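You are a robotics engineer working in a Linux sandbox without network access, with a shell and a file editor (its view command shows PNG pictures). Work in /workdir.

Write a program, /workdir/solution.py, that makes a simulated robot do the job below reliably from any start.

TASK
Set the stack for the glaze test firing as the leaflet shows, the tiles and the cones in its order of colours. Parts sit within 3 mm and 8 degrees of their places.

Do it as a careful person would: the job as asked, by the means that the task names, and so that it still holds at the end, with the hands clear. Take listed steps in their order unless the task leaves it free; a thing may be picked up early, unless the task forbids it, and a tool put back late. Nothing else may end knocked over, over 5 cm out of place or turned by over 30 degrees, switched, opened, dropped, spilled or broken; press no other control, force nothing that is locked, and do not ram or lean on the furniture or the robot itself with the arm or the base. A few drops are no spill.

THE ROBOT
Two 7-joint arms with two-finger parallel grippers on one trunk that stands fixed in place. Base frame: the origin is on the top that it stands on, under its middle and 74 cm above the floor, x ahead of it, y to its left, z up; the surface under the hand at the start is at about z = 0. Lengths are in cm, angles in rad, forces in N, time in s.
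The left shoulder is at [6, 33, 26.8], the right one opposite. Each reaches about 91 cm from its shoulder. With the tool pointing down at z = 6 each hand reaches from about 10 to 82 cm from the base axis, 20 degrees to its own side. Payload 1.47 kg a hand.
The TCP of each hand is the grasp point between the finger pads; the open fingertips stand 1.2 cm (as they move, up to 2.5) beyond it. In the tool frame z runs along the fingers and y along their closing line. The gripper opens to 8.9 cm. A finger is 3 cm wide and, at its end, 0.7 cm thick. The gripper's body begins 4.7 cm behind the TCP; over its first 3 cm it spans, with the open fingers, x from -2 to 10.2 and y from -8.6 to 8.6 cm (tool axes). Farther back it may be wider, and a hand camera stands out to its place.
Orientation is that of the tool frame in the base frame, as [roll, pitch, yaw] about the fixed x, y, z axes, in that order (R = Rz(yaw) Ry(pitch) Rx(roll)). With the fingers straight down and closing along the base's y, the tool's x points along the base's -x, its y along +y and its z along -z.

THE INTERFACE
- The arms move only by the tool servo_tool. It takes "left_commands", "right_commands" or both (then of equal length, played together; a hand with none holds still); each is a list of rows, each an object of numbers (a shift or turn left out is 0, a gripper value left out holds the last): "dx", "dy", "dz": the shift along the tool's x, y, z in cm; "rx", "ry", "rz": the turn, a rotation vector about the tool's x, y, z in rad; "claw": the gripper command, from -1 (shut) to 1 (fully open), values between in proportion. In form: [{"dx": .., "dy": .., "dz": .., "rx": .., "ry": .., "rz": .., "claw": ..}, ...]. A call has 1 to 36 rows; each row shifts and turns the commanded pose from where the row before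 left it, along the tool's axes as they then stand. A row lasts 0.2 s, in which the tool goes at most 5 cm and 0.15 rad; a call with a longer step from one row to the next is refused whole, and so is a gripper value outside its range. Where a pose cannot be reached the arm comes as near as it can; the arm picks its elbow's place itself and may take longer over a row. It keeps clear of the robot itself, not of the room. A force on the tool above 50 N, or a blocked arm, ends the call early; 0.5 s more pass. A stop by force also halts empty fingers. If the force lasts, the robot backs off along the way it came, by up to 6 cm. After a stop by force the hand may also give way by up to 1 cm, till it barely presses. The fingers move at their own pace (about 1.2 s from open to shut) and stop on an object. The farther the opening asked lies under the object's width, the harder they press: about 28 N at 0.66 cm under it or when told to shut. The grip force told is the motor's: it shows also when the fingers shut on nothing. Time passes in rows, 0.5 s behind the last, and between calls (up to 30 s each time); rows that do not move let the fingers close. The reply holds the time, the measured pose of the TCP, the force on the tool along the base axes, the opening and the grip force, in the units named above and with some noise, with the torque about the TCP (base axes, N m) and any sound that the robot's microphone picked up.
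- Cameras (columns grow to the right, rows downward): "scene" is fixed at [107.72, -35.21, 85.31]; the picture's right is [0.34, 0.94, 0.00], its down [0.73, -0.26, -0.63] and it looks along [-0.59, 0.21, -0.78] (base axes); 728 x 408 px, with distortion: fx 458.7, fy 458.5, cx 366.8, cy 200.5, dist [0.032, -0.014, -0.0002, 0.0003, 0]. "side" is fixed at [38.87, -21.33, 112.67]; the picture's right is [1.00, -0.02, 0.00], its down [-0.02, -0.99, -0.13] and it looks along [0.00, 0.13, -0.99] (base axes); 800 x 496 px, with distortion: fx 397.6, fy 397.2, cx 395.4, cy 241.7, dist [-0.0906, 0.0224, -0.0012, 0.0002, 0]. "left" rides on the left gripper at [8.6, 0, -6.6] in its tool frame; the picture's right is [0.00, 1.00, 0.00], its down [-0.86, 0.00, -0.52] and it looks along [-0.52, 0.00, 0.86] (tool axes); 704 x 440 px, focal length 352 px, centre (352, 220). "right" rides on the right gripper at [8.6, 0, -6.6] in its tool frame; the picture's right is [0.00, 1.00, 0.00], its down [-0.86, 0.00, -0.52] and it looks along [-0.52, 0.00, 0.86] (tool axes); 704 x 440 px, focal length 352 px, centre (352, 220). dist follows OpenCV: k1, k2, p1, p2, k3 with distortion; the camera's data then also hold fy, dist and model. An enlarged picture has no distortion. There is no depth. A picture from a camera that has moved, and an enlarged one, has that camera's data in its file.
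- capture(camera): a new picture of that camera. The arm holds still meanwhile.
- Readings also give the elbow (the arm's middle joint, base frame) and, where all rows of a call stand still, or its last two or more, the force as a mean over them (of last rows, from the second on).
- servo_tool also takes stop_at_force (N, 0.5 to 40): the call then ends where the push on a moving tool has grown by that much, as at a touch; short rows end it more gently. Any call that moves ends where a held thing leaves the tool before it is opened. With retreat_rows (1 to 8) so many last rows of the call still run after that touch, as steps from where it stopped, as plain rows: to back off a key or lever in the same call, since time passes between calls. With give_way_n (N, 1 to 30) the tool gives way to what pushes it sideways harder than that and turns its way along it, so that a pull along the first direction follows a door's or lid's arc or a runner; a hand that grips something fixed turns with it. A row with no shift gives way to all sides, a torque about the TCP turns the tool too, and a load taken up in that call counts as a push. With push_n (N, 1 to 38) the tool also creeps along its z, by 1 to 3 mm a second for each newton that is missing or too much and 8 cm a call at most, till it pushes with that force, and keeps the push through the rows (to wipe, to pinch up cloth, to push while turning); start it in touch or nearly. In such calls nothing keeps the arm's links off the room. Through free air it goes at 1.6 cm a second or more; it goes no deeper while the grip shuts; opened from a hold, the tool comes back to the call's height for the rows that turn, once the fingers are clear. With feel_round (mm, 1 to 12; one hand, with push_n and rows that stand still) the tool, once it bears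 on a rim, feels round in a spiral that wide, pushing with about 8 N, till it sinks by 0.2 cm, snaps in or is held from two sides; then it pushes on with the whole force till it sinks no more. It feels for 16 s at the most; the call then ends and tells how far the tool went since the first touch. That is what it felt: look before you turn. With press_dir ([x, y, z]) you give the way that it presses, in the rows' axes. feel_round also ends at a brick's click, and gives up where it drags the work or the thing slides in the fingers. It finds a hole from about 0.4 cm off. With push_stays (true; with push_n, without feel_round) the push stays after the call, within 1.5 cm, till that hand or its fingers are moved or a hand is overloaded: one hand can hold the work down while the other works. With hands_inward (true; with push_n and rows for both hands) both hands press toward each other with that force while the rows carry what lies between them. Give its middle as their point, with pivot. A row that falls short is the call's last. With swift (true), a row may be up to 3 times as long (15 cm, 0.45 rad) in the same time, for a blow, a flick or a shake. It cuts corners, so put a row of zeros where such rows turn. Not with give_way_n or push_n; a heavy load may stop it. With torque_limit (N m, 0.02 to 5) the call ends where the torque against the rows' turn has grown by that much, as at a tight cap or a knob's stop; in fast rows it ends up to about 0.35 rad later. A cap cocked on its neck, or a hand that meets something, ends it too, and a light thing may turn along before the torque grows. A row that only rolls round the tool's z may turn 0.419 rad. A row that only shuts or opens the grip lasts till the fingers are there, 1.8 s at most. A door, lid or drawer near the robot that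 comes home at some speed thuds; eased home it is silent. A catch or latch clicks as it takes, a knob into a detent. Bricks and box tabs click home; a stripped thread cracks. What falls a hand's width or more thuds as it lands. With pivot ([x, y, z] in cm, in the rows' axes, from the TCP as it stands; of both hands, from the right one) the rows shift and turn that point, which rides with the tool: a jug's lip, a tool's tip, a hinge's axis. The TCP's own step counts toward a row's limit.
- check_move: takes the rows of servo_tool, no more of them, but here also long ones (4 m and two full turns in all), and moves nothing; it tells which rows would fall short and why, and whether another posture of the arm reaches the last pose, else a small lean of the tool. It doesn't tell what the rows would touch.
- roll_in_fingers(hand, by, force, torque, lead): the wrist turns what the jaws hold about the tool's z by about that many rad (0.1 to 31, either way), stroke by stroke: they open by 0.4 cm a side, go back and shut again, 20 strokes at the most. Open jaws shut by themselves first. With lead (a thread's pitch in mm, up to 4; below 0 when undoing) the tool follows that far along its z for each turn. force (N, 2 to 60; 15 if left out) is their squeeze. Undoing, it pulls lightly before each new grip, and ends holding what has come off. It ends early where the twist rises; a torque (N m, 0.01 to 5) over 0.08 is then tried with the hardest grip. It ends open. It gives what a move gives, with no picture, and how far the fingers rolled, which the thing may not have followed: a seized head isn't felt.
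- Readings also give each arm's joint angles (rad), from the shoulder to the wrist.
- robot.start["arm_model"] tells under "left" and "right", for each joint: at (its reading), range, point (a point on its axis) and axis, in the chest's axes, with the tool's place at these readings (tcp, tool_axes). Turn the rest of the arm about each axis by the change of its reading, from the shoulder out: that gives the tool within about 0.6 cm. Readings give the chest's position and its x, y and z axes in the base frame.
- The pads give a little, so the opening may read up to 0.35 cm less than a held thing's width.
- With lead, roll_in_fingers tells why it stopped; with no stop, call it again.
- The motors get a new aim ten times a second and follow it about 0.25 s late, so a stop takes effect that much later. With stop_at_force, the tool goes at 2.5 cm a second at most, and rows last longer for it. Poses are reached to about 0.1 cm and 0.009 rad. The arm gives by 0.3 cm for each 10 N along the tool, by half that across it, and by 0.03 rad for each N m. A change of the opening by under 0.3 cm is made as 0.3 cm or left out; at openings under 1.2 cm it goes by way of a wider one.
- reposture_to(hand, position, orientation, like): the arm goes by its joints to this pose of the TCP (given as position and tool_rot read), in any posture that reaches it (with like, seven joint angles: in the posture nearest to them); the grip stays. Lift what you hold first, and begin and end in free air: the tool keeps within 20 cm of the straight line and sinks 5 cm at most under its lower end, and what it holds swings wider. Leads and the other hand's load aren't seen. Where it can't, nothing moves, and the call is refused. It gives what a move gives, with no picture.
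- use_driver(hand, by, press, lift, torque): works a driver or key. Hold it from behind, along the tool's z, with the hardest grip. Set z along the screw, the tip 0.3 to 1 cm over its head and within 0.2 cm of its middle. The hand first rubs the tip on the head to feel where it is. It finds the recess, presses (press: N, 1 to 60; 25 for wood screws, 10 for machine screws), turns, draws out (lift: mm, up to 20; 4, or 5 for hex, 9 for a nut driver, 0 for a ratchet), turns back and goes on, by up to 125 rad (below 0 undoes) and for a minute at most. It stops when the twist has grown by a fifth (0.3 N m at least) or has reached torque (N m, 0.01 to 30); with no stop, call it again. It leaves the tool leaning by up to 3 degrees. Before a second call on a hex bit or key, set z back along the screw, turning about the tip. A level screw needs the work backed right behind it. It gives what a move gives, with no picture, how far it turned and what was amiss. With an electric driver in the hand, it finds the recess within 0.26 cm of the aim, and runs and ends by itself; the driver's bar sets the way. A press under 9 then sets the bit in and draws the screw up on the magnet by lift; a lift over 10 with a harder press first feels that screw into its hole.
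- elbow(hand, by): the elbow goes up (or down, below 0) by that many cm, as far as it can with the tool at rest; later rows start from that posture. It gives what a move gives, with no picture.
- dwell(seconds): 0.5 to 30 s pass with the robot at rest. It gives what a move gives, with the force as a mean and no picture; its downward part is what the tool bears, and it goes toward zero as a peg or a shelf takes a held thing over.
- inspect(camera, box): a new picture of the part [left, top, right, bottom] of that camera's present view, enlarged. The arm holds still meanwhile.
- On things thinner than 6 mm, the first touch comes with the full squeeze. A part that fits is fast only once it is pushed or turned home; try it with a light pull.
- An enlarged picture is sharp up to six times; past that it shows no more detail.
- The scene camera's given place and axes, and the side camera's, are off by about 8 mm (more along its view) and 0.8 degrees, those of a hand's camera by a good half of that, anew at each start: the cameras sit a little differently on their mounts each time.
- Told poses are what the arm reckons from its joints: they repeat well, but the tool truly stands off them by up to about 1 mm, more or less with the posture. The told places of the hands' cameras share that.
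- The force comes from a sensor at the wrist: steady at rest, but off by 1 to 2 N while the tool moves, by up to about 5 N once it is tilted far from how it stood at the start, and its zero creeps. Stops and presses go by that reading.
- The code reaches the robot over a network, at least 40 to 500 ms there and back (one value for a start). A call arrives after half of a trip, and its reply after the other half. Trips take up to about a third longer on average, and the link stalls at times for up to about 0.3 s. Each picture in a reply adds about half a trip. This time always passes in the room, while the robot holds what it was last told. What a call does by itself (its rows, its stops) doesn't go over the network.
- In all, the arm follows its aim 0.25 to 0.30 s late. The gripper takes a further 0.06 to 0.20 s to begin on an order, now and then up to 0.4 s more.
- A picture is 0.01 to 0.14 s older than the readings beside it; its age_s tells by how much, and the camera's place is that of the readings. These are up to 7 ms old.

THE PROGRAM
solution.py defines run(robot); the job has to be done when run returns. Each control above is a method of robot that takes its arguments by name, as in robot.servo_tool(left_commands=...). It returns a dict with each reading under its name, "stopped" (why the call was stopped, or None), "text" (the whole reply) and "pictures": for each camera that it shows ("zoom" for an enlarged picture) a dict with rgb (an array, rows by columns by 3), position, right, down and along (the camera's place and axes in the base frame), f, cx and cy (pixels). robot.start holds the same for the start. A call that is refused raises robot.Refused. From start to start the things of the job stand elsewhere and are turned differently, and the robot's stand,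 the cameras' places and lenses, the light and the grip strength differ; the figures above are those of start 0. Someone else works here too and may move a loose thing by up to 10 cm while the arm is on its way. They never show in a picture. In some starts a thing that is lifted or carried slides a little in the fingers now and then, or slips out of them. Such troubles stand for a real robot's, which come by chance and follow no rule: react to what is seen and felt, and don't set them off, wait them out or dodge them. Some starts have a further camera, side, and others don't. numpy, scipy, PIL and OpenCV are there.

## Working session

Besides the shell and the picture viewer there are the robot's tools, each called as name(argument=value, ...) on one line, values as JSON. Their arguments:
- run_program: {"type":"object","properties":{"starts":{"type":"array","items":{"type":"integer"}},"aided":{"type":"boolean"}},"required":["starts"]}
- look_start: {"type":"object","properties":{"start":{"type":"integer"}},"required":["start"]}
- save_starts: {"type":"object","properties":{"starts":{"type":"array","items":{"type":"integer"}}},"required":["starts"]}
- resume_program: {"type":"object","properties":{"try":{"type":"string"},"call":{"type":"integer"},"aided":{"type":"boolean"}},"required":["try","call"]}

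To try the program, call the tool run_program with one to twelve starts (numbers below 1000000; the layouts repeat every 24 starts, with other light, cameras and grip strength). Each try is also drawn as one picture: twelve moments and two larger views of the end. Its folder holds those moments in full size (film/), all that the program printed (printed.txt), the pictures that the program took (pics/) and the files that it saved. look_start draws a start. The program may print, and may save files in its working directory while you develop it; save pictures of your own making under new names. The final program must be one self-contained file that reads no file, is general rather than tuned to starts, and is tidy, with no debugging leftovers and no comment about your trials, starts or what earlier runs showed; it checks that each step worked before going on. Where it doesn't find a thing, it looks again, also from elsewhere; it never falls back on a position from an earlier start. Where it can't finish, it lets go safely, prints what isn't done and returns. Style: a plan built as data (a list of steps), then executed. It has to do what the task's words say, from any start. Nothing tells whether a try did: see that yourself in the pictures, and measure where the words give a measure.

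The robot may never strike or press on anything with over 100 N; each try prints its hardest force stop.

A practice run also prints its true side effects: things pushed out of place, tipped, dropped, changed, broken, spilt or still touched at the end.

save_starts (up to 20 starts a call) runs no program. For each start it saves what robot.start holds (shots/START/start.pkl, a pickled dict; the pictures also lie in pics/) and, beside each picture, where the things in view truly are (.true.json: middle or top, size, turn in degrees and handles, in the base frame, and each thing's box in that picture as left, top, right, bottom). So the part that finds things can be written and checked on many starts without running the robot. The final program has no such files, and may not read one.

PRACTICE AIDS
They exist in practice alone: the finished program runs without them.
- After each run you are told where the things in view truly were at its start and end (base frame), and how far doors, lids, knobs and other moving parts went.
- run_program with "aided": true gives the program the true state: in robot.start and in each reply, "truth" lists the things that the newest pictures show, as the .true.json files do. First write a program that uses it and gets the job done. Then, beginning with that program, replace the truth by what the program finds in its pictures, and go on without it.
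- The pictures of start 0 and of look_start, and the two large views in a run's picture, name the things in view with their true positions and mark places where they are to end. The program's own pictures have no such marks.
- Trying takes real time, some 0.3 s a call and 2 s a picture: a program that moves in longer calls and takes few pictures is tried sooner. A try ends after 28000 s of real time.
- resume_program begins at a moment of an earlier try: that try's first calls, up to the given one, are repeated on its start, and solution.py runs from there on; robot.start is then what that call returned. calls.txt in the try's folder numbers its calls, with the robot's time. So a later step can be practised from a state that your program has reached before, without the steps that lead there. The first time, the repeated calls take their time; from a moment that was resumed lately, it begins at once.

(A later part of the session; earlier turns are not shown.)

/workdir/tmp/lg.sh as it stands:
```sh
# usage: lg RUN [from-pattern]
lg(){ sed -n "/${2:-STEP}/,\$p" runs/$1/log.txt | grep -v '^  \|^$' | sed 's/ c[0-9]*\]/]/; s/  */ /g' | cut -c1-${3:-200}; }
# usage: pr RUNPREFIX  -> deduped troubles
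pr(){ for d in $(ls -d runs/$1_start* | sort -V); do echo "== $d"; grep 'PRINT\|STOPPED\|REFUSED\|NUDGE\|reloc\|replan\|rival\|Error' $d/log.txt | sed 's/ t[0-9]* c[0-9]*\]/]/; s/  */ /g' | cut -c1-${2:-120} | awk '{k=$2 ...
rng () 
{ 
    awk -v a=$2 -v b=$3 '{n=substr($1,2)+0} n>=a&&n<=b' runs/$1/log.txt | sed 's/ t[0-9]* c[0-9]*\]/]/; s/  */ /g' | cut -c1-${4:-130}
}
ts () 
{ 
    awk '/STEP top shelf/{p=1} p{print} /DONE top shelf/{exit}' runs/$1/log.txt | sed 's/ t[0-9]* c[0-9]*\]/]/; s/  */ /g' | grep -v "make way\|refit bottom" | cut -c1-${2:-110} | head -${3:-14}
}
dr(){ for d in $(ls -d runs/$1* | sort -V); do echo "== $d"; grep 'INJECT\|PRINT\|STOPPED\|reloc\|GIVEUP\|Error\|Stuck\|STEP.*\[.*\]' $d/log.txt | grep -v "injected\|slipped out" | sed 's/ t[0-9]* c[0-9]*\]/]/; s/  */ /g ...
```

```bash
cd /workdir && cat src/55_grips.py src/75_planner.py
```

```text
# ------------------------------------------------------------------- grips and approaches

PLAY = 1.4              # the jaws open this much wider than the part
STAND_OFF = 7.0         # a look from close by is taken this far back along the fingers
SHELF_LEAN = 0.44       # a low shelf is raised to this lean before it leaves its rest
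# How far the jaws are tilted to get under a low shelf, how far they then reach over its
# edge, and the cost of that.
WEDGES = [(0.72, 2.7, 0), (0.84, 2.5, 2), (0.96, 2.25, 8)]

# tool is the tool's pose in the part's axes while the part is carried. Jaws that come askew
# turn the part by up to that angle as they shut, so it has to be set down and taken anew.
Grip = namedtuple("Grip", "tool width cost wedge bite askew", defaults=[0, 0, 0])
# A way of meeting a part at a pose. grip is the grip, turned by one of the part's symmetries;
# empty and loaded are the tool's poses from the part outward; the postures are those at the
# part and at the ends of these ways.
Station = namedtuple("Station", "cost grip empty loaded opening posture empty_posture loaded_posture")


def shelf_grips():
    """Grips on the top shelf's edges: square ones that start as a wedge, and level ones."""
    for side, half, offsets in ((0, 10.25, (0, 2.6, 5.2)), (np.pi / 2, 8, (0, 2.3, 4.5, 7))):
        offsets = {sign * offset for offset in offsets for sign in (1, -1)}
        styles = [(0, *wedge) for wedge in WEDGES] + [(skew, 0, 3.4, 3 * abs(skew)) for skew in (-0.7, 0, 0.7)]
        for offset, roll, (skew, wedge, bite, cost) in itertools.product(
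                offsets, (np.pi / 2, -np.pi / 2), styles):
            axes = pointing(side + skew - roll, 0, roll)
            edge = spin(2, side) @ (-half, offset, 0.45)
            tool = frame(axes, edge + axes[:, 2] * (bite - fingertip_reach(0.9)))
            yield Grip(tool, 0.9, cost + 0.7 * abs(offset), wedge, bite)


@functools.cache
def grips_of(kind):
    """The ways to hold a part, the plainest first."""
    grips = list(shelf_grips()) if kind is TOP_SHELF else []
    for hold, tilt in itertools.product(kind.holds, np.radians(np.arange(-75, 46, 15))):
        for yaw in (0, np.pi) if kind.turns in (1, 3) else (0,):
            axes = pointing(yaw, tilt)
            pad = (0.8 * np.sign(tilt), 0, fingertip_reach(hold.width) - (0.8 if tilt else 1.0))
            cost = hold.cost + 5 * abs(tilt) + 3 * tilt ** 2
            grips.append(Grip(frame(axes, hold.point - axes @ pad), hold.width, cost))
            if kind in (SETTER, PLAQUE) and not hold.cost and 0.4 < abs(tilt) < 0.8:
                grips += [grips[-1]._replace(cost=cost + 60, askew=turn) for turn in (-0.6, 0.6)]
            if kind.turns == 3 and tilt < -0.9:
                grips += [grips[-1]._replace(cost=cost + 60, askew=turn) for turn in (-0.35, 0.35)]
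    return sorted(grips, key=lambda grip: grip.cost)


def fallen_grips(thing):
    """Grips across and along a part that lies on its side. Those near its top end can stand it up."""
    kind, pose, grips = thing.kind, thing.pose, []
    heading = np.arctan2(pose[1, 2], pose[0, 2])
    side = np.array([-np.sin(heading), np.cos(heading), 0]) @ pose[:3, :3]
    across = 1.45 if kind.turns == 3 else np.ptp(kind.corners @ side)
    depth = (kind.corners @ np.cross(side, (0, 0, 1))).max()
    styles = [(0, across, lean, max(kind.holds[0].point[2], 0.45 + 3 * np.cos(lean)), 0)
              for lean in np.radians((45, 35, 25, 15))]
    styles += [(turn, width, lean, kind.middle[2], 5 + 5 * abs(lean) + 5 * turn)
               for turn, width in ((0, across), (np.pi / 2, kind.height))
               for lean in np.radians((0, -20, 20, -40, 40))]
    for (turn, width, lean, height, cost), way in itertools.product(styles, (1, -1)):
        inset = min((depth - 0.18) / (abs(np.sin(lean)) + np.cos(lean)), 0.9)
        axes = pointing(heading + turn + (way > 0) * np.pi, way * lean)
        pad = (np.sign(way * lean) * (1.6 - inset), 0, fingertip_reach(width) - inset)
        tool = frame(axes, (pose @ at(z=height))[:3, 3] - axes @ pad)
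        grips += [Grip(inverse(pose) @ tool, width, cost)] * bool(height < kind.height + 0.15)
    return sorted(grips, key=lambda grip: grip.cost)


def rise_of(kind):
    """How far a part is lifted straight up, to be clear of where it sits."""
    return 2.5 if kind is not TOP_SHELF else 1.5


def lies_low(kind, pose):
    """Whether this is a shelf that lies too low for a level hand."""
    return kind is TOP_SHELF and pose[2, 3] < 6


def ways(kind, pose, grip):
    """The tool's poses from a part outward, empty and loaded, and the opening to come with."""
    tool = pose @ at(yaw=grip.askew) @ grip.tool
    if kind is not TOP_SHELF:
        above = at(z=rise_of(kind)) @ tool
        way = [tool, above, above @ at(z=-STAND_OFF / 2), above @ at(z=-STAND_OFF)]
        return way, way, min(grip.width + PLAY + 6 * abs(grip.askew), FULL_OPENING)
    if not lies_low(kind, pose):
        loaded = [at(z=z) @ tool for z in (0, rise_of(kind), 3.5, 6)]
        return [tool @ at(z=-z) for z in (0, 3, 6, 9)], loaded, grip.width + PLAY
    return shelf_pickup(pose, grip)


def shelf_pickup(pose, grip):
    """The ways for a low shelf.

    The tilted jaws wedge its edge, and flatten as they raise it about the far end of its rest.
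    """
    inward = grip.tool[:3, 2]
    ahead = frame(np.c_[inward, np.cross((0, 0, 1), inward), (0, 0, 1)])
    tool, ahead = inverse(ahead) @ grip.tool, pose @ ahead
    edge, hinge = (-10.25, 4.7) if abs(inward[0]) > 0.7 else (-8, 5.1)

    def jaws(lean, wedge, play=0.0):
        """The tool and its opening when the shelf leans, and the jaws stand at an angle to it."""
        width = (0.9 + grip.bite * max(0, np.sin(wedge))) / np.cos(wedge) + play
        tilted = spin(1, wedge)
        tcp = tilted @ (grip.bite - fingertip_reach(width), 0, width / 2 - play / 5) + (edge, tool[1, 3], 0)
        raised = ahead @ at(hinge) @ frame(spin(1, lean)) @ at(-hinge)
        return raised @ frame(tilted @ tool[:3, :3], tcp), width

    entry, opening = jaws(0, grip.wedge, 1.0)
    shares = np.linspace(0, 1, 7)
    arc = [jaws(SHELF_LEAN * share, (grip.wedge + 0.03) * (1 - share ** 1.4) - 0.03)[0] for share in shares]
    level = at(z=13) @ pose @ grip.tool
    loaded = arc + [at(z=3) @ arc[-1], between(at(z=3) @ arc[-1], level, 0.5), level]
    return [entry @ at(z=-z) for z in (0, 3, 6.5, 10)], loaded, opening


def stations(kind, pose, grip, space_for):
    """The stations at which an arm can meet a part with that grip, the cheapest first.

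    space_for(width, load, also) gives the arm's space without the part, plus the things in also.
    """
    if lies_low(kind, pose) and not grip.wedge:
        return []
    grips = [grip._replace(tool=turn @ grip.tool) for turn in symmetries(kind)]
    empty, loaded, opening = map(np.array, zip(*(ways(kind, pose, g) for g in grips)))
    bare = space_for(opening[0], None, [Thing(kind, pose)])
    full = space_for(grip.width, Thing(kind, inverse(grip.tool)), [])
    arm = bare.arm
    rooms = [space.hand_room(way.reshape(-1, 4, 4)).reshape(way.shape[:2]) for space, way in (
        (bare, empty), (full, loaded[:, -3:]), (space_for(grip.width, None, []), loaded[:, :-3]))]
    hand_room = np.hstack(rooms).min(1)
    usable = np.flatnonzero((hand_room > TIGHT_ROOM) & (rooms[0][:, -1] > 1) & (rooms[1][:, -1] > 1))
    index, q = arm.postures(empty[usable, 0], max(32, 200 // len(grips)))
    if not len(index):
        return []
    blind, screens = np.zeros(len(grips)), Screens(full.solids)
    marks = apply(pose, 0.9 * kind.corners[::len(kind.corners) // 16 + 1] + (0, 0, 0.3))
    for n in usable[np.unique(index)] if kind is not TOP_SHELF else ():
        blind[n] = np.mean([screens.hide(eye[:3, 3], marks) for eye in empty[n, 1::2] @ HAND_CAMERA])
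    index, room = usable[index], bare.arm_room(q)
    index, q, room = index[room > 0], q[room > 0], room[room > 0]
    slack, ends, swing = arm.room_in_joints(q), [], 0
    for way, space in ((empty, bare), (loaded, full)):
        end = q
        for n in range(1, way.shape[1] if len(q) else 0):
            end = arm.follow(end, way[index, n])
            missed = np.maximum(*gap(arm.tool(end), way[index, n])) > 0.02
            slack = np.minimum(slack, arm.room_in_joints(end) - missed)
            room = np.minimum(room, space.arm_room(end))
        ends.append(end)
        swing = swing + np.abs(end - q).max(1)
    cost = (grip.cost + 3 * swing + 25 * (0.4 - slack).clip(0) + 1.5 * (4 - room).clip(0)
            + 8 * (0.7 - hand_room[index]).clip(0) + 25 * blind[index] + 15 * (np.abs(q[:, 1]) - LOW_ELBOW).clip(0))
    bend = np.abs([end[:, 5] for end in ends]).min(0)
    cost += 20 * (BENT_WRIST + 0.1 - bend).clip(0) + 4 * (q[:, 5] < 0) * (kind is not TOP_SHELF)
    good = np.flatnonzero((slack > 0.1) & (room > 0))
    return [Station(cost[n], grips[index[n]], empty[index[n]], loaded[index[n]], opening[0],
                    q[n], ends[0][n], ends[1][n]) for n in good[np.argsort(cost[good])][:150]]


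# ---------------------------------------------------------------------- planning a transfer

# A station that a hand goes to, and the postures that lead there.
Leg = namedtuple("Leg", "hand station route")
# A hand, the stations at which it takes a thing and sets it down, and the cost of that.
Option = namedtuple("Option", "cost hand source target")
Transfer = namedtuple("Transfer", "leg goal")


class Planner:
    """Plans how a thing gets to a pose while the other things stay where they are."""

    def __init__(self, bench, thing, things=None):
        self.bench, self.rig, self.thing, self.kind = bench, bench.rig, thing, thing.kind
        self.riders, self.known = bench.riders(thing), {}
        self.things = bench.others(thing, *self.riders) if things is None else things
        self.fallen = thing in bench.things and thing.pose[2, 2] < 0.9 and bool(thing.kind.falls)
        self.grips = fallen_grips(thing) if self.fallen else grips_of(thing.kind)

    def space(self, hand, width, load=None, also=()):
        """An arm's space. What stands on the thing only counts where the thing itself does."""
        things = [*self.things, *also, *self.riders * bool(also)]
        return self.bench.space(hand, width, load, things, alone=True)

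    def stations(self, pose, hand, grip):
        key = pose.tobytes(), hand, grip.tool.tobytes(), grip.askew
            found = stations(self.kind, pose, grip, functools.partial(self.space, hand))
            for tool in (tool for shunned, tool in self.bench.shunned if shunned == hand):
                found = [s._replace(cost=s.cost + 40 * np.less(gap(s.empty[0], tool), (5, 0.5)).all())
                         for s in found]
            self.known[key] = sorted((s for s in found if s.cost < grip.cost + 80), key=lambda s: s.cost)

    def reachable(self):
        """Whether a hand can get at the thing with a plain grip."""
        return any(self.stations(self.thing.pose, hand, grip)
                   for grip in self.grips if grip.cost < 20 for hand in HANDS)

    def empty_leg(self, hand, station, pose):
        """The way of an empty hand to a station at the thing, or None."""
        space = self.space(hand, station.opening, None, [Thing(self.kind, pose)])
        route = space.route(self.rig.posture(hand), station.empty_posture, self.bench.random)
        return route and Leg(hand, station, route)

    def loaded_leg(self, hand, station, begin):
        """The way of a hand that holds the thing from a posture to a station, or None."""
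        space = self.space(hand, station.grip.width, Thing(self.kind, inverse(station.grip.tool)))
        route = space.route(begin, station.loaded_posture, self.bench.random)
        return route and Leg(hand, station, route)

    def options(self, start, goal, onward=False):
        """The cheapest pairs of stations at which one arm can take the thing and set it down."""
        options = []
        for grip, hand in itertools.product(self.grips, HANDS):
            if len(options) > 12 and grip.cost + 12 > min(option.cost for option in options):
                break
            ends = (start, hand, grip), (goal, hand, grip._replace(askew=0))
            if not all(self.stations(*end) for end in (ends[::-1] if onward else ends)):
                continue
            sources, targets = (self.stations(*end) for end in ends)
            starts, stops = (np.array([s.loaded_posture for s in group]) for group in (sources, targets))
            reach = travel_time(np.array([s.empty_posture for s in sources]), self.rig.posture(hand))
            costs = (travel_time(starts[:, None], stops) + np.c_[0.6 * reach + [s.cost for s in sources]]
                     + [t.cost for t in targets])
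            costs[np.outer(starts[:, 5], stops[:, 5]) < 0] = np.inf
            for _ in range(5):
                i, j = np.unravel_index(costs.argmin(), costs.shape)
                if costs[i, j] < np.inf:
                    options.append(Option(costs[i, j], hand, sources[i], targets[j]))
                costs[np.ix_(length(starts - starts[i]) < 1.5, length(stops - stops[j]) < 1.5)] = np.inf
        return sorted(options, key=lambda option: option.cost)

    def routed(self, options, start):
        """The leg to the source of the first option for which there are clear routes, or None."""
        for _, hand, source, target in options[:14]:
            leg = self.loaded_leg(hand, target, source.loaded_posture) and self.empty_leg(hand, source, start)
            if leg:
                return leg
        return None

    def direct(self, goal):
        options = [option for option in self.options(self.thing.pose, goal) if not option.source.grip.askew]
        leg = self.routed(options, self.thing.pose)
        return leg and Transfer(leg, goal)

    def pickup(self, goal):
        """A transfer that only gets the thing into a hand, or None."""
        sources = [(hand, station) for grip, hand in itertools.product(self.grips, HANDS)
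                   for station in unlike(self.stations(self.thing.pose, hand, grip), 2)]
        for hand, station in sorted(sources, key=lambda source: source[1].cost)[:14]:
            leg = self.empty_leg(hand, station, self.thing.pose)
            if leg:
                return Transfer(leg, goal)
        return None

    def parking_places(self, keep_off, lying=False):
        """Poses at which the thing can stand or lie on the table for a while, away from some points."""
        places = self.bench.table.area(3)[3:-3, 3:-3].reshape(-1, 3)
        room = nearest(MAST + solids_of(self.things), places + (0, 0, 1), 20) - self.kind.radius
        for point in keep_off:
            room = np.minimum(room, length((places - point)[:, :2]) - 20)
        reach = np.array([length((places - arm.shoulder)[:, :2]) for arm in self.rig.arms.values()])
        costs = (np.abs(reach.min(0) - 40) + 0.3 * reach.max(0) + 5 * (9 - room).clip(0)
                 + 0.2 * length(places - keep_off[-1]))
        costs[(room < 2) | (reach.min(0) < 20)] = np.inf
        poses, rest = [], resting_poses(self.kind)[1] if lying else at()
        while len(poses) < 16 and costs.min() < np.inf:
            best = places[costs.argmin()]
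            poses += [at(*best, self.bench.random.uniform(-np.pi, np.pi)) @ rest for _ in range(2)]
            costs[length(places - best) < 8] = np.inf
        return poses

    def parking(self, keep_off, goal=None, lying=False):
        """A transfer to a place on the table; with a goal, to one from where another leads there."""
        pairs = []
        for place in self.parking_places(keep_off, lying):
            first = self.options(self.thing.pose, place)
            second = first and (goal is None or self.options(place, goal, True))
            if second:
                pairs.append((first[0].cost + (goal is not None and second[0].cost), place, first, second))
            if len(pairs) > 3:
                break
        for _, place, first, second in sorted(pairs, key=lambda pair: pair[0]):
            leg = (goal is None or self.routed(second, place)) and self.routed(first, self.thing.pose)
            if leg:
                return Transfer(leg, place)
        return None

    def transfer(self, goal):
        """The next transfer on the thing's way to the goal, or None."""
        if self.kind is TOP_SHELF:
            return self.direct(goal) or self.pickup(goal)
        if self.fallen:
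            return self.parking([goal[:3, 3]]) or self.parking([goal[:3, 3]], lying=True)
        return self.direct(goal) or self.parking([goal[:3, 3]], goal)

    def targets(self, hand, grip, goal, begin):
        """The stations at the goal, each with its cost from a posture, the cheapest first."""
        return sorted(((station.cost + 2 * travel_time(station.loaded_posture, begin), station)
                       for station in self.stations(goal, hand, grip) if station.loaded_posture[5] * begin[5] > 0),
                      key=lambda pair: pair[0])

    def delivery(self, hand, grip, goal, begin, tries=6):
        """The leg on which a hand that holds the thing brings it to the goal, or None."""
        targets = unlike([station for _, station in self.targets(hand, grip, goal, begin)], tries)
        return next(filter(None, (self.loaded_leg(hand, station, begin) for station in targets)), None)

    def meetings(self, giver, grip, grips, goal):
        """Poses in the air with a station for either hand, as (cost, pose, given, taken)."""
        taker, random = other_hand(giver), self.bench.random
        for _ in range(120):
            pose = at(*random.uniform((22, -30, 18, -np.pi), (65, 30, 38, np.pi)))
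            given = self.targets(giver, grip, pose, self.rig.posture(giver))[:12:4]
            for n in random.permutation(len(grips))[:5 if given else 0]:
                pairs = [(cost + b.cost, a, b) for b in unlike(self.stations(pose, taker, grips[n]), 5)
                         for cost, a in given if self.apart({giver: a, taker: b}) > 3]
                if pairs:
                    yield min(((cost + (self.targets(taker, b.grip, goal, b.loaded_posture) or [[50]])[0][0],
                                pose, a, b) for cost, a, b in pairs), key=lambda meeting: meeting[0])

    def handover(self, giver, grip, goal):
        """A pose in the air, the giver's leg to it, and the station at which the other hand takes over.

        If no grip that suits the goal can be had, any other one is a step on the way.
        """
        taker = other_hand(giver)
        level = [other for other in self.grips if not other.wedge]
        useful = [other for other in level if self.stations(goal, taker, other)]
        for grips in filter(None, (useful, useful, level, level)):
            meetings = itertools.islice(self.meetings(giver, grip, grips, goal), 40)
            for _, pose, given, taken in sorted(meetings, key=lambda meeting: meeting[0])[:8]:
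                leg = self.loaded_leg(giver, given, self.rig.posture(giver))
                if leg and (grips is level or self.delivery(taker, taken.grip, goal, taken.loaded_posture, 2)):
                    return pose, leg, taken
        raise Trouble("the hands find no place to meet")

    def apart(self, stations):
        """The least room between the arms while they come to and leave their stations."""
        (a, a_radii), (b, b_radii) = (
            (arm.spheres(np.array([stations[hand].posture, stations[hand].empty_posture]))[0].reshape(-1, 3),
             np.tile(arm.radii, 2)) for hand, arm in self.rig.arms.items())
        return (length(a[:, None] - b) - a_radii[:, None] - b_radii).min()


def unlike(stations, count):
    """The first so many stations whose postures differ well from each other."""
    kept = []
    for station in stations:
        if len(kept) < count and all(length(station.posture - other.posture) > 1 for other in kept):
            kept.append(station)
    return kept
```

```bash
cd /workdir && cat src/70_bench.py; cat dev.py
```

```text
# ------------------------------------------------------------------- what is on the table

LEAFLET_HEIGHT, PART_HEIGHT = 27.0, 7.0
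LOOSE_KINDS = [TOP_SHELF, SETTER, PLAQUE, CUP, *TILES.values(), PROP, EXTENSION, *CONES.values()]
MOUNT_SPREAD = (0.45, 0.45, 0.45, 0.008, 0.008, 0.008)
ARM_SPREAD = (0.07, 0.07, 0.07, 0.002, 0.002, 0.002)


class Bench:
    """What is known of the table and its things, and the arms' moves among them."""

    def __init__(self, rig):
        self.rig, self.table, self.things = rig, None, []
        self.floor = LEAFLET_HEIGHT         # the hands stay above all that is not found yet
        self.shunned = []                   # hands and tool poses with which there was trouble
        self.random = np.random.default_rng(0)
        self.first_views = {name: rig.view(name, rig.robot.start["pictures"][name])
                            for name in rig.cameras}
        self.views = list(self.first_views.values())

    def of_kind(self, kind):
        return [thing for thing in self.things if thing.kind is kind]

    def others(self, *things):
        return [thing for thing in self.things if thing not in things]

    def riders(self, thing):
        """All that has been set on a thing, and on that in turn."""
        direct = [other for other in self.things if other.place and other.place.base is thing]
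        return direct + [rider for other in direct for rider in self.riders(other)]

    def shift(self, thing, change):
        """Notes a change in the pose of a thing and of all that stands on it."""
        for moved in (thing, *self.riders(thing)):
            moved.pose = change @ moved.pose

    def space(self, hand, width, load, things, alone=False):
        """An arm's space among these things; if it is alone, the other arm will make way."""
        other = self.rig.arms[other_hand(hand)]
        solids = [*MAST, BEHIND, *other.column, *solids_of(things)]
        solids += wall_solids(self.table.edge) if self.table else []
        spheres = other.spheres(self.rig.posture(other_hand(hand))[None])[0][0], other.radii + 1.5
        if alone:
            spheres = other.shoulder[None], np.array([16.0])
        return Space(self.rig.arms[hand], solids, spheres, width, load, self.floor)

    def space_now(self, hand):
        things = self.things + self.rig.carried([other_hand(hand)])
        return self.space(hand, self.rig.width(hand), self.rig.loads[hand], things)

    def travel(self, hand, route):
        """Takes an arm to the last posture of a route, by other clear moves where these are not."""
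        direct = True
        for attempt in range(5):
            space, path = self.space_now(hand), np.array([self.rig.posture(hand), *route])
            if attempt or not space.passable(path[:-1], path[1:]).all():
                route = space.route(path[0], path[-1], self.random, direct)
            if route is None:
                raise Trouble(f"no clear way for the {hand} arm")
            for n, posture in enumerate(route):
                if n and not space.passable(self.rig.posture(hand)[None], posture[None])[0]:
                    break
                try:
                    stopped = (self.rig.swing if attempt < 3 else self.rig.slew)(hand, posture)
                except Trouble:
                    direct = False
                    break
                if stopped:
                    raise Trouble(f"the {hand} arm was stopped: {stopped}")
            else:
                return
        raise Trouble(f"the {hand} arm does not get there")

    def make_way(self, hand, points):
        """Moves an arm well clear of the points, unless it is so already."""
        arm, draw, count = self.rig.arms[hand], self.random.uniform, 500
        now, space, points = self.rig.posture(hand), self.space_now(hand), cKDTree(points)

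        def apart(q):
            return points.query(arm.spheres(q)[0][:, arm.links > 2])[0].min(1)

        if apart(now[None]) > 20:
            return
        places = arm.shoulder + np.c_[draw(-30, 70, count), draw(-40, 40, count), draw(-5, 40, count)]
        tools = frame(pointing(draw(-np.pi, np.pi, count), draw(0, 0.8, count)), places)
        q = arm.postures(tools[space.hand_room(tools) > TRAVEL_ROOM + 0.5], 10)[1]
        q = q[easy(arm, q)]
        q = q[(space.arm_room(q) > 3) & (apart(q) > apart(now[None]) + 2)]
        merit = apart(q).clip(max=26) - 1.5 * travel_time(q, now)
        for posture in q[np.argsort(-merit)][:18:3]:
            route = space.route(now, posture, self.random)
            if route:
                note("  make way", hand, apart(now[None]).round(), apart(posture[None]).round())  #D
                self.travel(hand, route)
                return

    def clear_for(self, hand, path):
        """Has the other arm make way for an arm that will pass through these postures."""
        arm = self.rig.arms[hand]
        centres, tools = arm.spheres(np.vstack([np.linspace(a, b, 8) for a, b in itertools.pairwise(path)]))
        points = [centres[:, arm.links > 2].reshape(-1, 3)]
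        if self.rig.loads[hand]:
            load = self.rig.loads[hand]
            points.append(apply(tools @ load.pose, load.kind.corners[:8]).reshape(-1, 3))
        self.make_way(other_hand(hand), np.vstack(points))

    def go(self, leg):
        """Takes a hand along a leg, to the outer end of its station."""
        self.clear_for(leg.hand, [self.rig.posture(leg.hand), *leg.route, leg.station.posture,
                                  leg.station.empty_posture])
        self.travel(leg.hand, leg.route)

    def viewpoints(self, hand, points, needs, distances, yaw, wider):
        """Postures for a look at the points, with how much of their needs each would meet.

        wider (0 to 1) also lets in nearer, farther and flatter looks.
        """
        arm, space, draw = self.rig.arms[hand], self.space_now(hand), self.random.uniform
        count = 70
        yaws = draw(-np.pi, np.pi, count) if yaw is None else yaw + draw(-0.4, 0.4, count)
        eyes = frame(pointing(yaws, draw(-0.6, 0.3 + 0.7 * wider, count), draw(-0.3, 0.3, count))) @ HAND_CAMERA
        aims = points[self.random.choice(len(points), count, p=needs / needs.sum())]
        middle = np.average(points, 0, needs)
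        aims = middle + (aims - middle) * draw(0, 1, (count, 1)) * (np.ptp(points) > 0)
        far = draw(distances[0] - 4 * wider, distances[1] + 12 * wider, (count, 1))
        eyes[:, :3, 3] = aims - far * (eyes[:, :3, :3] @ (0, -0.15, 1))
        tools = eyes @ inverse(HAND_CAMERA)
        tools = tools[space.hand_room(tools) > TRAVEL_ROOM + 0.5]
        index, q = arm.postures(tools, 16)
        index, q = index[easy(arm, q)], q[easy(arm, q)]
        good = space.arm_room(q) > 3 if len(q) else []
        index, q = index[good], q[good]
        times = travel_time(q, self.rig.posture(hand))
        things = Screens(solids_of(self.things))
        for n in np.unique(index):
            best = np.where(index == n, times, np.inf).argmin()
            view = copy.copy(self.first_views[hand])
            view.told, view.screens = tools[n] @ HAND_CAMERA, self.rig.screens(hand, q[best])
            met = shown(view, points, things) @ needs
            if met:
                yield met / (1 + 0.04 * times[best]), hand, q[best]

    def look_over(self, points, needs, distances, hands=HANDS, yaw=None):
        """Goes to where a hand camera shows the points best; returns its view, or None."""
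        options = []
        for wider in (0, 0.5, 1, 1):
            options += [option for hand in hands if not self.rig.loads[hand] and len(options) < 8
                        for option in self.viewpoints(hand, points, needs, distances, yaw, wider)]
        for _, hand, posture in sorted(options, key=lambda option: -option[0])[:8]:
            route = self.space_now(hand).route(self.rig.posture(hand), posture, self.random)
            if route:
                try:
                    self.travel(hand, route)
                    return self.rig.view(hand)
                except Trouble as trouble:
                    print(f"Choosing another viewpoint: {trouble}.")
        return None

    def look_at(self, things, distances, hands=HANDS, yaw=None):
        points = np.vstack([apply(thing.pose, thing.kind.corners) + (0, 0, 0.3) for thing in things])
        points = points[::len(points) // 200 + 1]
        return self.look_over(points, np.ones(len(points)), distances, hands, yaw)

    def measure_table(self):
        """Balances the cameras and measures the table from all views so far."""
        for camera in self.rig.cameras.values():
            camera.balance([view for view in self.views if view.camera is camera])
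        views = [view for view in self.views if view.camera.table is not None]
        self.table = measure_table(views) or self.table
        return self.table

    def hand_views(self):
        return [view for view in self.views if view.camera is not self.rig.cameras["scene"]
                and view.camera.table is not None]

    def find_wall(self):
        """Finds the wall in the first pictures; if need be the wrists turn to look around."""
        for hand in HANDS:
            tool = self.rig.tool(hand)
            if tool[2, 3] < self.floor + 5:
                self.rig.glide(hand, [at(z=self.floor + 5 - tool[2, 3]) @ tool], 3)
        turns = {hand: -1.5 * np.sign(self.rig.posture(hand)[6]) for hand in HANDS}
        for hand in HANDS * 3:
            if self.measure_table():
                return
            self.rig.swing(hand, self.rig.posture(hand) + np.eye(7)[6] * turns[hand])
            self.views.append(self.rig.view(hand))
        raise Trouble("the table's back edge is not seen")

    def cover(self, views, times, distances, most, area=None):
        """Adds views until an area, or all of the table within reach, is seen so many times."""
        left = np.inf
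        for _ in range(most):
            points = (self.table.area(3) if area is None else area).reshape(-1, 3) + (0, 0, 2)
            reach = np.min([length(points - arm.shoulder) for arm in self.rig.arms.values()], 0)
            weights = (reach < 105) / (1 + (length(points - (40, 0, 0)) / 60) ** 6)
            things = Screens(solids_of(self.of_kind(LEAFLET)))
            count = sum((shown(view, points, things) for view in views), np.zeros(len(points)))
            needs = weights * (count < times) * 0.4 ** count / weights.sum()
            note("cover", len(views), round(needs.sum(), 3))  #D
            if needs.sum() < 0.04 or 0.2 > needs.sum() > left - 0.015:
                break
            left = needs.sum()
            view = self.look_over(points, needs, distances)
            if view:
                views.append(view)
                self.views.append(view)
            if not self.things:
                self.measure_table()
        return views

    def add(self, kind):
        """Finds as many things of a kind as are still missing. Returns whether all are there."""
        missing = kind.count - len(self.of_kind(kind))
        stand, turns = kind.stands, None
        if kind is LEAFLET:
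            stand, turns = at(yaw=yaw_of(self.table.edge) - np.pi / 2), [-0.14, 0, 0.14]
        if missing:
            area = self.table.area(0.5 if kind.radius < 10 else 1.5)
            found = find(kind, [stand], self.hand_views(), self.things, area, missing, turns)
            note("add", kind.name, [(*t.pose[:3, 3].round(2), round(np.degrees(yaw_of(t.pose)), 1), round(t.score, 2)) for t in found])  #D
            self.things += found
        return len(self.of_kind(kind)) == kind.count

    def add_all(self, kinds):
        """Finds the things, with further views from elsewhere for as long as some are missing."""
        for _ in range(4):
            missing = [kind.name for kind in kinds if not self.add(kind)]
            if not missing:
                return
            self.cover([], 1, (30, 45), 6)
        raise Trouble(f"not found: {', '.join(missing)}")

    def sought(self, thing, views, reach):
        """The thing as the views show it within reach of where it was, standing or lying; or None."""
        area = self.table.area(0.5, thing.middle, reach)
        bases = [base for base in self.things if base.kind in (BOTTOM_SHELF, TOP_SHELF, RACK)
                 and length((base.middle - thing.middle)[:2]) < reach + base.kind.radius]
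        matches = find(thing.kind, [at(*-thing.middle[:2]) @ thing.pose] * bool(thing.place)
                       + resting_poses(thing.kind), views, self.things, area, 3)
        for base in bases:
            stands = at(z=base.pose[2, 3] + base.kind.height) @ np.array(resting_poses(thing.kind))
            matches += [match for match in find(thing.kind, stands, views, self.things, area)
                        if base.solids[0].distance(np.array([(*match.middle[:2], base.middle[2])])) < 0]
        results = []
        for match in matches:
            leaning = Thing(thing.kind, match.pose)
            free = freedom((1, 1, 1, 0.3, 0.3, 0.3), frame(position=thing.kind.middle))
            share = fit([leaning], views, self.things, {leaning: free}, (0.8, 0.6, 0.4, 0.3, 0.15, 0.15))[leaning].share
            results += [(share - 0.12, leaning), (settle(match, views, self.things).share, match)]
        note("  sought", [(*t.middle.round(1), t.pose[2, 2].round(1), round(s, 2)) for s, t in results])  #D
        share, found = max(results, key=lambda result: result[0], default=(0, None))
        return found if share > 0.45 else None

    def relocate(self, thing):
        """Looks for a thing that is not where it was, first round that place and then farther."""
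        moved = [thing, *self.riders(thing)]
        self.things, self.floor, views = self.others(*moved), PART_HEIGHT, []
        try:
            for reach in (13, 13, 30, np.inf):
                self.cover(views, 3 + len(views) * (reach < 20), (26, 38), 4, self.table.area(2, thing.middle, reach))
                found = views and self.sought(thing, views, reach)
                if found:
                    break
            else:
                raise Trouble(f"the {thing.kind.name} is not found again")
        finally:
            self.things, self.floor = self.things + moved, 0.0
        pose = aligned(thing.kind, found.pose, thing.pose)
        note("relocated", thing.kind.name, (pose - thing.pose)[:3, 3].round(1), pose[2, 2].round(1), off(found))  #D
        if not np.allclose(pose[2], thing.pose[2], atol=0.3):
            thing.place = None
        self.shift(thing, pose @ inverse(thing.pose))

    def calibrate(self):
        """Learns how each hand camera sits on its mount, from all round the marked shelf."""
        shelf, close = self.of_kind(BOTTOM_SHELF)[0], []
        for hand in HANDS:
            self.make_way(other_hand(hand), shelf.middle + grid(12, 1) + (0, 0, 35))
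            for yaw in np.arange(4) * np.pi / 2:
                view = self.look_at([shelf], (22, 32), [hand], yaw)
                close += [view] if view else []
        self.views += close
        views = self.hand_views()
        freedoms = {self.rig.cameras[hand]: freedom(MOUNT_SPREAD) for hand in HANDS}
        freedoms[shelf] = on_table(shelf, 3, 0.3)
        fit([shelf], views, self.things, freedoms, (1.5, 1.2, 0.8, 0.5))
        freedoms.update({view: freedom(ARM_SPREAD) for view in views})
        support = fit([shelf], views, self.things, freedoms, (0.4, 0.3, 0.15, 0.15))[shelf]
        note("calibrated", len(close), support, [(c.pose[:3, 3].round(2), rotation_vector(c.pose[:3, :3]).round(4)) for c in self.rig.cameras.values()], shelf.pose[:2, 3], np.degrees(yaw_of(shelf.pose)))  #D
        if support.share < 0.4:
            raise Trouble("the marked shelf is not seen clearly")

    def add_furniture(self):
        """Adds what the parts sit on, and the empty stand for the cones."""
        tiles = [self.of_kind(kind)[0].pose for kind in TILES.values()]
        rack = Thing(RACK, at(*np.median(tiles, 0)[:2, 3], yaw=yaw_of(tiles[0])))
        settle(rack, self.hand_views(), self.things)
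        rest = Thing(SHELF_REST, self.of_kind(TOP_SHELF)[0].pose @ inverse(TOP_SHELF.stands))
        self.things += [rack, rest]
        self.add(CONE_STAND)

    def read_order(self, kinds, places):
        """The order of colours in which the leaflet draws some parts at these places."""
        leaflet = self.of_kind(LEAFLET)[0]
        sheet = leaflet.pose @ SHEET_AXES
        points, views = apply(sheet, np.c_[places, (0, 0, 0)]), self.hand_views()
        for _ in range(6):
            order = drawn_order(kinds, points, sheet, views)
            if order:
                return order
            view = self.look_over(points - 0.4 * sheet[:3, 2], np.ones(3), (24, 42),
                                  yaw=yaw_of(leaflet.pose) + np.pi / 2)
            views = [self.rig.enlarged(view, points[1])] if view else []
        raise Trouble("the leaflet is not legible")

    def survey(self):
        """Finds the wall, the leaflet and all parts, and calibrates the hand cameras."""
        self.find_wall()
        self.cover(self.hand_views(), 2, (42, 60), 9)
        self.add_all([LEAFLET, BOTTOM_SHELF])
        self.floor = PART_HEIGHT
        self.calibrate()
        settle(self.of_kind(LEAFLET)[0], self.hand_views(), self.things)
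        self.add_all(LOOSE_KINDS)
        self.add_furniture()
        self.floor = 0.0


def drawn_order(kinds, points, sheet, views):
    """The order of the kinds whose colours best match the points on a sheet, if it is plain."""
    hues = {colour: np.mean(COLOURS[colour][1], 0)[:2] for colour in kinds}
    mean = np.mean(list(hues.values()), 0)
    around = grid(0.08, 1) @ sheet[:3, :3].T
    scores = dict.fromkeys(itertools.permutations(kinds), 0.0)
    for view in views:
        rays = points - view.eye[:3, 3]
        sharpness = (rays @ sheet[:3, 2] / length(rays) ** 2).min() * view.focal[0]
        if sharpness > 6 and view.sees((points[:, None] + 8 * around).reshape(-1, 3)).all():
            rgb = pick(view.rgb, view.project(points[:, None] + around)[0]).mean(1)
            seen = tones(rgb / view.camera.table * 100)[:, :2]
            seen -= seen.mean(0)
            for order in scores:
                wanted = np.array([hues[colour] - mean for colour in order])
                scores[order] = max(scores[order], np.sum(seen * wanted)
                                    / (np.linalg.norm(wanted) * (np.linalg.norm(seen) + 0.02)))
    note("order", {"".join(c[0] for c in o): round(s, 2) for o, s in scores.items()})  #D
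    second, best = sorted(scores, key=scores.get)[-2:]
    plain = scores[best] > max(0.8, scores[second] + 0.1)
    return [kinds[colour] for colour in best] if plain else None


def shown(view, points, things):
    """Which points a view shows from near and steeply enough."""
    eye = view.eye[:3, 3]
    far = length(points - eye)
    return view.sees(points, things) & (far < 75) & (eye[2] > 2 + 0.55 * far)




import pickle as _pickle, time as _time, traceback as _tb
_log = open("log.txt", "w", buffering=1)
_now = {"n": 0, "t": 0}
np.set_printoptions(precision=3, suppress=True, linewidth=200, legacy="1.25")
def note(*a): print(f"[{_now['n']} t{_now['t']:.0f} c{_time.process_time():.0f}]", *a, file=_log)
_print = print
def print(*a, **k):
    if k: _print(*a, **k)
    else: note("PRINT", *a)
_NAMES = {'marked bottom shelf': BOTTOM_SHELF, 'spigot prop': PROP, 'prop extension': EXTENSION, 'slotted tile setter': SETTER, 'thin top shelf': TOP_SHELF, 'cone plaque': PLAQUE, 'trial cup': CUP}
_NAMES.update({f'{c} trial tile': k for c, k in TILES.items()}); _NAMES.update({f'{c} witness cone': k for c, k in CONES.items()})
def off(thing):
    """estimate minus truth"""
    T = [t for t in _now.get("truth") or [] if _NAMES.get(t["name"]) is thing.kind]
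    if not T: return ""
    c = apply(thing.pose, thing.kind.corners); mid = thing.middle
    mids = [mid] if thing.kind.turns != 3 else [mid + (thing.pose @ at(yaw=a))[:3, 1] * 0.26 for a in (0, 2.094, 4.189)]
    t, m = min(((t, m) for t in T for m in mids), key=lambda p: length(p[1] - p[0]["centre"]))
    ya = np.degrees(wrap(yaw_of(thing.pose) - np.radians(t["yaw"]), 2 * np.pi / thing.kind.turns)) if thing.kind.turns else 0
    return f"ERR{(m - t['centre']).round(2)} {ya:.1f}"
def dump(bench, name="survey.pkl"):
    _pickle.dump(dict(things=[(t.kind.name, t.pose) for t in bench.things], table=bench.table and (bench.table.edge, bench.table.low, bench.table.high), cams={n: (c.pose, c.table) for n, c in bench.rig.cameras.items()}, views=[v.pose for v in bench.views]), open(name, "wb"))
_run = run
def run(robot):
    rec = open("rec.pkl", "wb")
    def strip(r): return {k: ({n: {a: b for a, b in p.items() if a != "rgb"} for n, p in v.items()} if k == "pictures" else v) for k, v in r.items()}
    _pickle.dump(("start", {}, strip(robot.start)), rec)
    class Spy:
        Refused = robot.Refused; start = robot.start
        def __getattr__(self, name):
            def f(**k):
                try: r = getattr(robot, name)(**k)
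                except robot.Refused as e:
                    _pickle.dump((name, k, str(e)), rec); rec.flush(); note("REFUSED", name, e); raise
                _now["n"] += 1; _now["t"] = r.get("t", _now["t"]); _now["truth"] = r.get("truth", _now.get("truth"))
                _pickle.dump((name, k, strip(r)), rec); rec.flush()
                if r.get("stopped") and "as much as was asked" not in r["stopped"]: note("STOPPED", name, r["stopped"])
                return r
            return f
    t = _time.time()
    try: _run(Spy())
    except Exception:
        note(_tb.format_exc()); _print(_tb.format_exc().splitlines()[-1])
    _print(f"sim {_now['t']:.0f} real {_time.time() - t:.0f} cpu {_time.process_time():.0f} calls {_now['n']}")


# ---- injected drops
DROP = 0.5
_fault = {"rng": None, "done": set(), "armed": None}
def _drop(rig, hand, what):
    load = rig.loads[hand]
    note("INJECT", what, load.kind.name, (rig.tool(hand) @ load.pose)[:3, 3].round(1))
    rig.jaws(hand, min(rig.width(hand) + 1.6, FULL_OPENING)); rig.call("dwell", seconds=0.5); rig.jaws(hand, 0)
    raise Trouble("the held thing left the tool (injected)")
_pick = Handler.pick
def _pick2(self, thing, leg):
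    if _fault["rng"] is None: _fault["rng"] = np.random.default_rng(int(abs(self.rig.robot.start["left_position"][0]) * 1e3) + SALT)
    rng = _fault["rng"]; first = thing not in _fault["done"]; _fault["done"].add(thing)
    if not first or rng.random() > DROP * WEIGHT.get(thing.kind.name.split()[-1], 1): return _pick(self, thing, leg)
    if rng.random() < TRAVEL:
        _pick(self, thing, leg); _fault["armed"] = rng.uniform(0.2, 1); return
    shift = self.grasp(thing, leg)
    if shift is None: return
    way = shift @ leg.station.loaded; high = rng.uniform(3, 8)
    path = [between(a, b, n / 5) for a, b in itertools.pairwise(way) for n in range(1, 6)]
    self.reach(leg.hand, [p for p in path if p[2, 3] < way[0][2, 3] + high] or path[:1], 0.8)
    _drop(self.rig, leg.hand, "lift")
Handler.pick = _pick2
_travel = Bench.travel
def _travel2(self, hand, route):
    if _fault["armed"] and self.rig.loads[hand]:
        path = np.array([self.rig.posture(hand), *route]); x = _fault["armed"] * len(route); _fault["armed"] = None; n = min(int(x), len(route) - 1)
        _travel(self, hand, [*route[:n], path[n] + (x - n) * (path[n + 1] - path[n])])
        _drop(self.rig, hand, "travel")
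    return _travel(self, hand, route)
Bench.travel = _travel2
_do = Job.do
def _do2(self, step):
    try: _do(self, step)
    except (Stuck, Trouble) as e:
        if not DROP or getattr(step, "kind", None) in (SETTER, PROP, EXTENSION, TOP_SHELF, PLAQUE): raise
        note("GIVEUP", step.name, e)
        for h in HANDS:
            if self.rig.loads[h]: raise
        if hasattr(step, "kind"): self.skip = getattr(self, "skip", []) + [step.name]
Job.do = _do2
_check = Job.check
Job.check = lambda self, c: _check(self, c._replace(steps=[s for s in c.steps if s.name not in getattr(self, "skip", [])]))
SALT, TRAVEL, WEIGHT = 0, 0.25, {"shelf": 0.7, "prop": 0.6, "extension": 0.5, "tile": 1.2, "cone": 1.2, "cup": 1.5}
```

```bash
cd /workdir && . tmp/lg.sh; dr 022_start25 110 45; dr 022_start26 110 45; dr 022_start28 110 30
```

```text
== runs/022_start25
[54] INJECT lift setter [35.6 41.4 7.5]
[65] relocated setter [-0. -0. -7.4] 1.0 ERR[-0.01 -0.06 0. ] -0.2
[95] INJECT travel blue tile [36.2 8.9 11.4]
[105] relocated blue tile [-0. 0.1 -9.8] 1.0 ERR[-0.04 -0.01 -0.02] -4.0
[202] INJECT lift prop [15.7 18.6 5.6]
[213] relocated prop [ 2.5 7.2 -4.1] 0.0 ERR[-0.7 -0.54 0. ] 0.0
[213] STEP prop left 27 [43.586 48.896 1.5 ]
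[222] prop 2: the left hand was stopped: stopped in row 7 (left hand): the force on the tool changed by as muc
[223] STEP prop left 64 [42.557 48.544 1.5 ]
[229] STEP prop left 11 [44. 46. 0.]
[237] prop 2: the left hand falls short.
[238] STEP prop left 51 [44. 46. 0.]
[246] prop 2: the left hand falls short.
[247] STEP prop left 65 [46.843 46.688 1.5 ]
[265] STEP prop left 7 [38. 55. 0.]
[313] STOPPED servo_tool stopped in row 10 (left hand): the held thing left the tool; the commanded pose is no
[313] prop 3: the left hand was stopped: stopped in row 10 (left hand): the held thing left the tool; the comm
[324] relocated prop [-1.3 0.6 -4.8] 0.0 ERR[ 0.05 -0.05 0. ] 0.0
[324] STEP prop left 7 [38. 55. 0.]
[393] INJECT lift extension [24.2 18.8 4.5]
[404] relocated extension [-2.5 -4.5 -3. ] 0.0 ERR[-0.17 0.1 0. ] 0.0
[404] STEP extension left 14 [39.066 54.093 1.5 ]
[423] STEP extension left 5 [44. 46. 0.]
[466] extension 3: the left hand falls short.
[505] extension 3: no way to reach the extension.
 raise Stuck(f"the {step.name} could not be set")
<run_path>.Stuck: the extension 3 could not be set
== runs/022_start26
[45] INJECT lift setter [35.1 23.1 3.1]
[56] relocated setter [ 0.1 0. -3.1] 1.0 ERR[-0.02 0.02 0. ] 0.3
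[86] INJECT lift blue tile [43.4 21.2 3.2]
[121] blue tile: the blue tile does not go down.
[155] STOPPED reposture_to stopped (right hand): the held thing left the tool; the commanded pose is now the m
[155] blue tile: the right arm was stopped: stopped (right hand): the held thing left the tool; the commanded 
[163] relocated blue tile [ 5. -7.7 -8.3] 0.0 ERR[ 1.35 -1.73 -0.01] -0.1
[175] STEP blue tile right 6 [ 42. -51. 0.]
[178] blue tile: the blue tile is not where it was.
[190] relocated blue tile [-5.1 6.3 0. ] 0.0 ERR[-0.02 -0.05 -0.01] -0.3
[190] STEP blue tile right 6 [ 42. -51. 0.]
[243] INJECT lift green tile [43.7 15.5 6.6]
[255] relocated green tile [-0.3 3.3 -6.6] 0.9 ERR[-0.15 1.4 -0.6 ] 4.6
[255] green tile: no way to reach the green tile.
[255] GIVEUP green tile the green tile could not be set
[264] INJECT lift red tile [43.3 27.2 3.1]
[296] INJECT lift prop [13.8 22.3 3.2]
[300] STOPPED reposture_to stopped (left hand): the held thing left the tool; the commanded pose is now the me
[300] prop 1: the left arm was stopped: stopped (left hand): the held thing left the tool; the commanded pose 
[311] relocated prop [-2.1 0.4 -3.8] 1.0 ERR[-0.07 -0.06 -0.08] 0.0
[617] STOPPED servo_tool stopped in row 11 (left hand): the held thing left the tool; the commanded pose is no
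[617] plaque: the left hand was stopped: stopped in row 11 (left hand): the held thing left the tool; the comm
[626] relocated plaque [-0.3 -0.3 -7.2] 1.0 ERR[ 0.04 -0.05 0. ] 0.4
[655] INJECT lift yellow cone [ 6.5 -21.5 3.1]
[703] yellow cone: the yellow cone does not go down.
[789] GIVEUP yellow cone the yellow cone could not be set
[799] INJECT lift pink cone [ 30. -44.4 4.5]
[810] relocated pink cone [-0.3 0.5 -3.9] 0.0 ERR[-0.03 0.01 -0.02] 0.2
[810] STEP pink cone right 6 [ 39. -57. 0.]
[864] INJECT lift grey cone [ 20.6 -37.6 6.4]
[877] relocated grey cone [-2.5 -0.6 -5.9] 0.0 ERR[-0.03 -0.1 -0.02] 0.3
[877] STEP grey cone right 8 [ 39. -57. 0.]
[932] INJECT lift cup [45.8 44.3 5.2]
[943] relocated cup [-0. -0. -5.2] 1.0 
== runs/022_start28
[366] INJECT lift yellow cone [ 36.8 -63.2 6.6]
[377] relocated yellow cone [-2.3 -0.7 -6.1] 0.0 ERR[ 0.1 -0.06 -0.02] -0.5
[377] STEP yellow cone right 5 [45. 31. 0.]
[389] STOPPED reposture_to stopped (right hand): the held thing left the tool; the commanded pose is now the m
[389] yellow cone: the right arm was stopped: stopped (right hand): the held thing left the tool; the commande
[399] relocated yellow cone [ 1.6 13.6 -18.6] 0.0 ERR[-0.08 -0. -0.02] 0.1
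[399] STEP yellow cone left 5 [45. 31. 0.]
[413] STOPPED reposture_to stopped (left hand): the held thing left the tool; the commanded pose is now the me
[413] yellow cone: the left arm was stopped: stopped (left hand): the held thing left the tool; the commanded 
[422] relocated yellow cone [ 0.7 7.6 -12. ] 0.0 ERR[-0.06 -0.07 -0.02] 0.8
[422] STEP yellow cone left 6 [36. 31. 0.]
[432] yellow cone: the yellow cone is not gripped as planned.
[438] relocated yellow cone [ 0.1 0.2 -0. ] 0.0 ERR[ 0.08 -0.1 -0.02] -0.1
[438] STEP yellow cone left 45 [36. 31. 0.]
[512] INJECT lift pink cone [ 10.3 -18.3 5.2]
[526] relocated pink cone [ 2.4 0.5 -4.6] 0.0 ERR[-0.03 0.02 -0.01] -59.5
[526] STEP pink cone right 20 [ 6.001 -74.07 0.52 ]
[551] relocated pink cone [ 0. -0.2 -9.5] 0.0 ERR[-0.01 0.03 -0.01] -59.8
[551] STEP pink cone right 60 [ 6.006 -74.186 0.52 ]
[571] relocated pink cone [-0. -0.2 -9.4] 0.0 ERR[ 0.03 -0.01 -0.01] -60.0
[571] pink cone: no way to reach the pink cone.
[571] GIVEUP pink cone the pink cone could not be set
```

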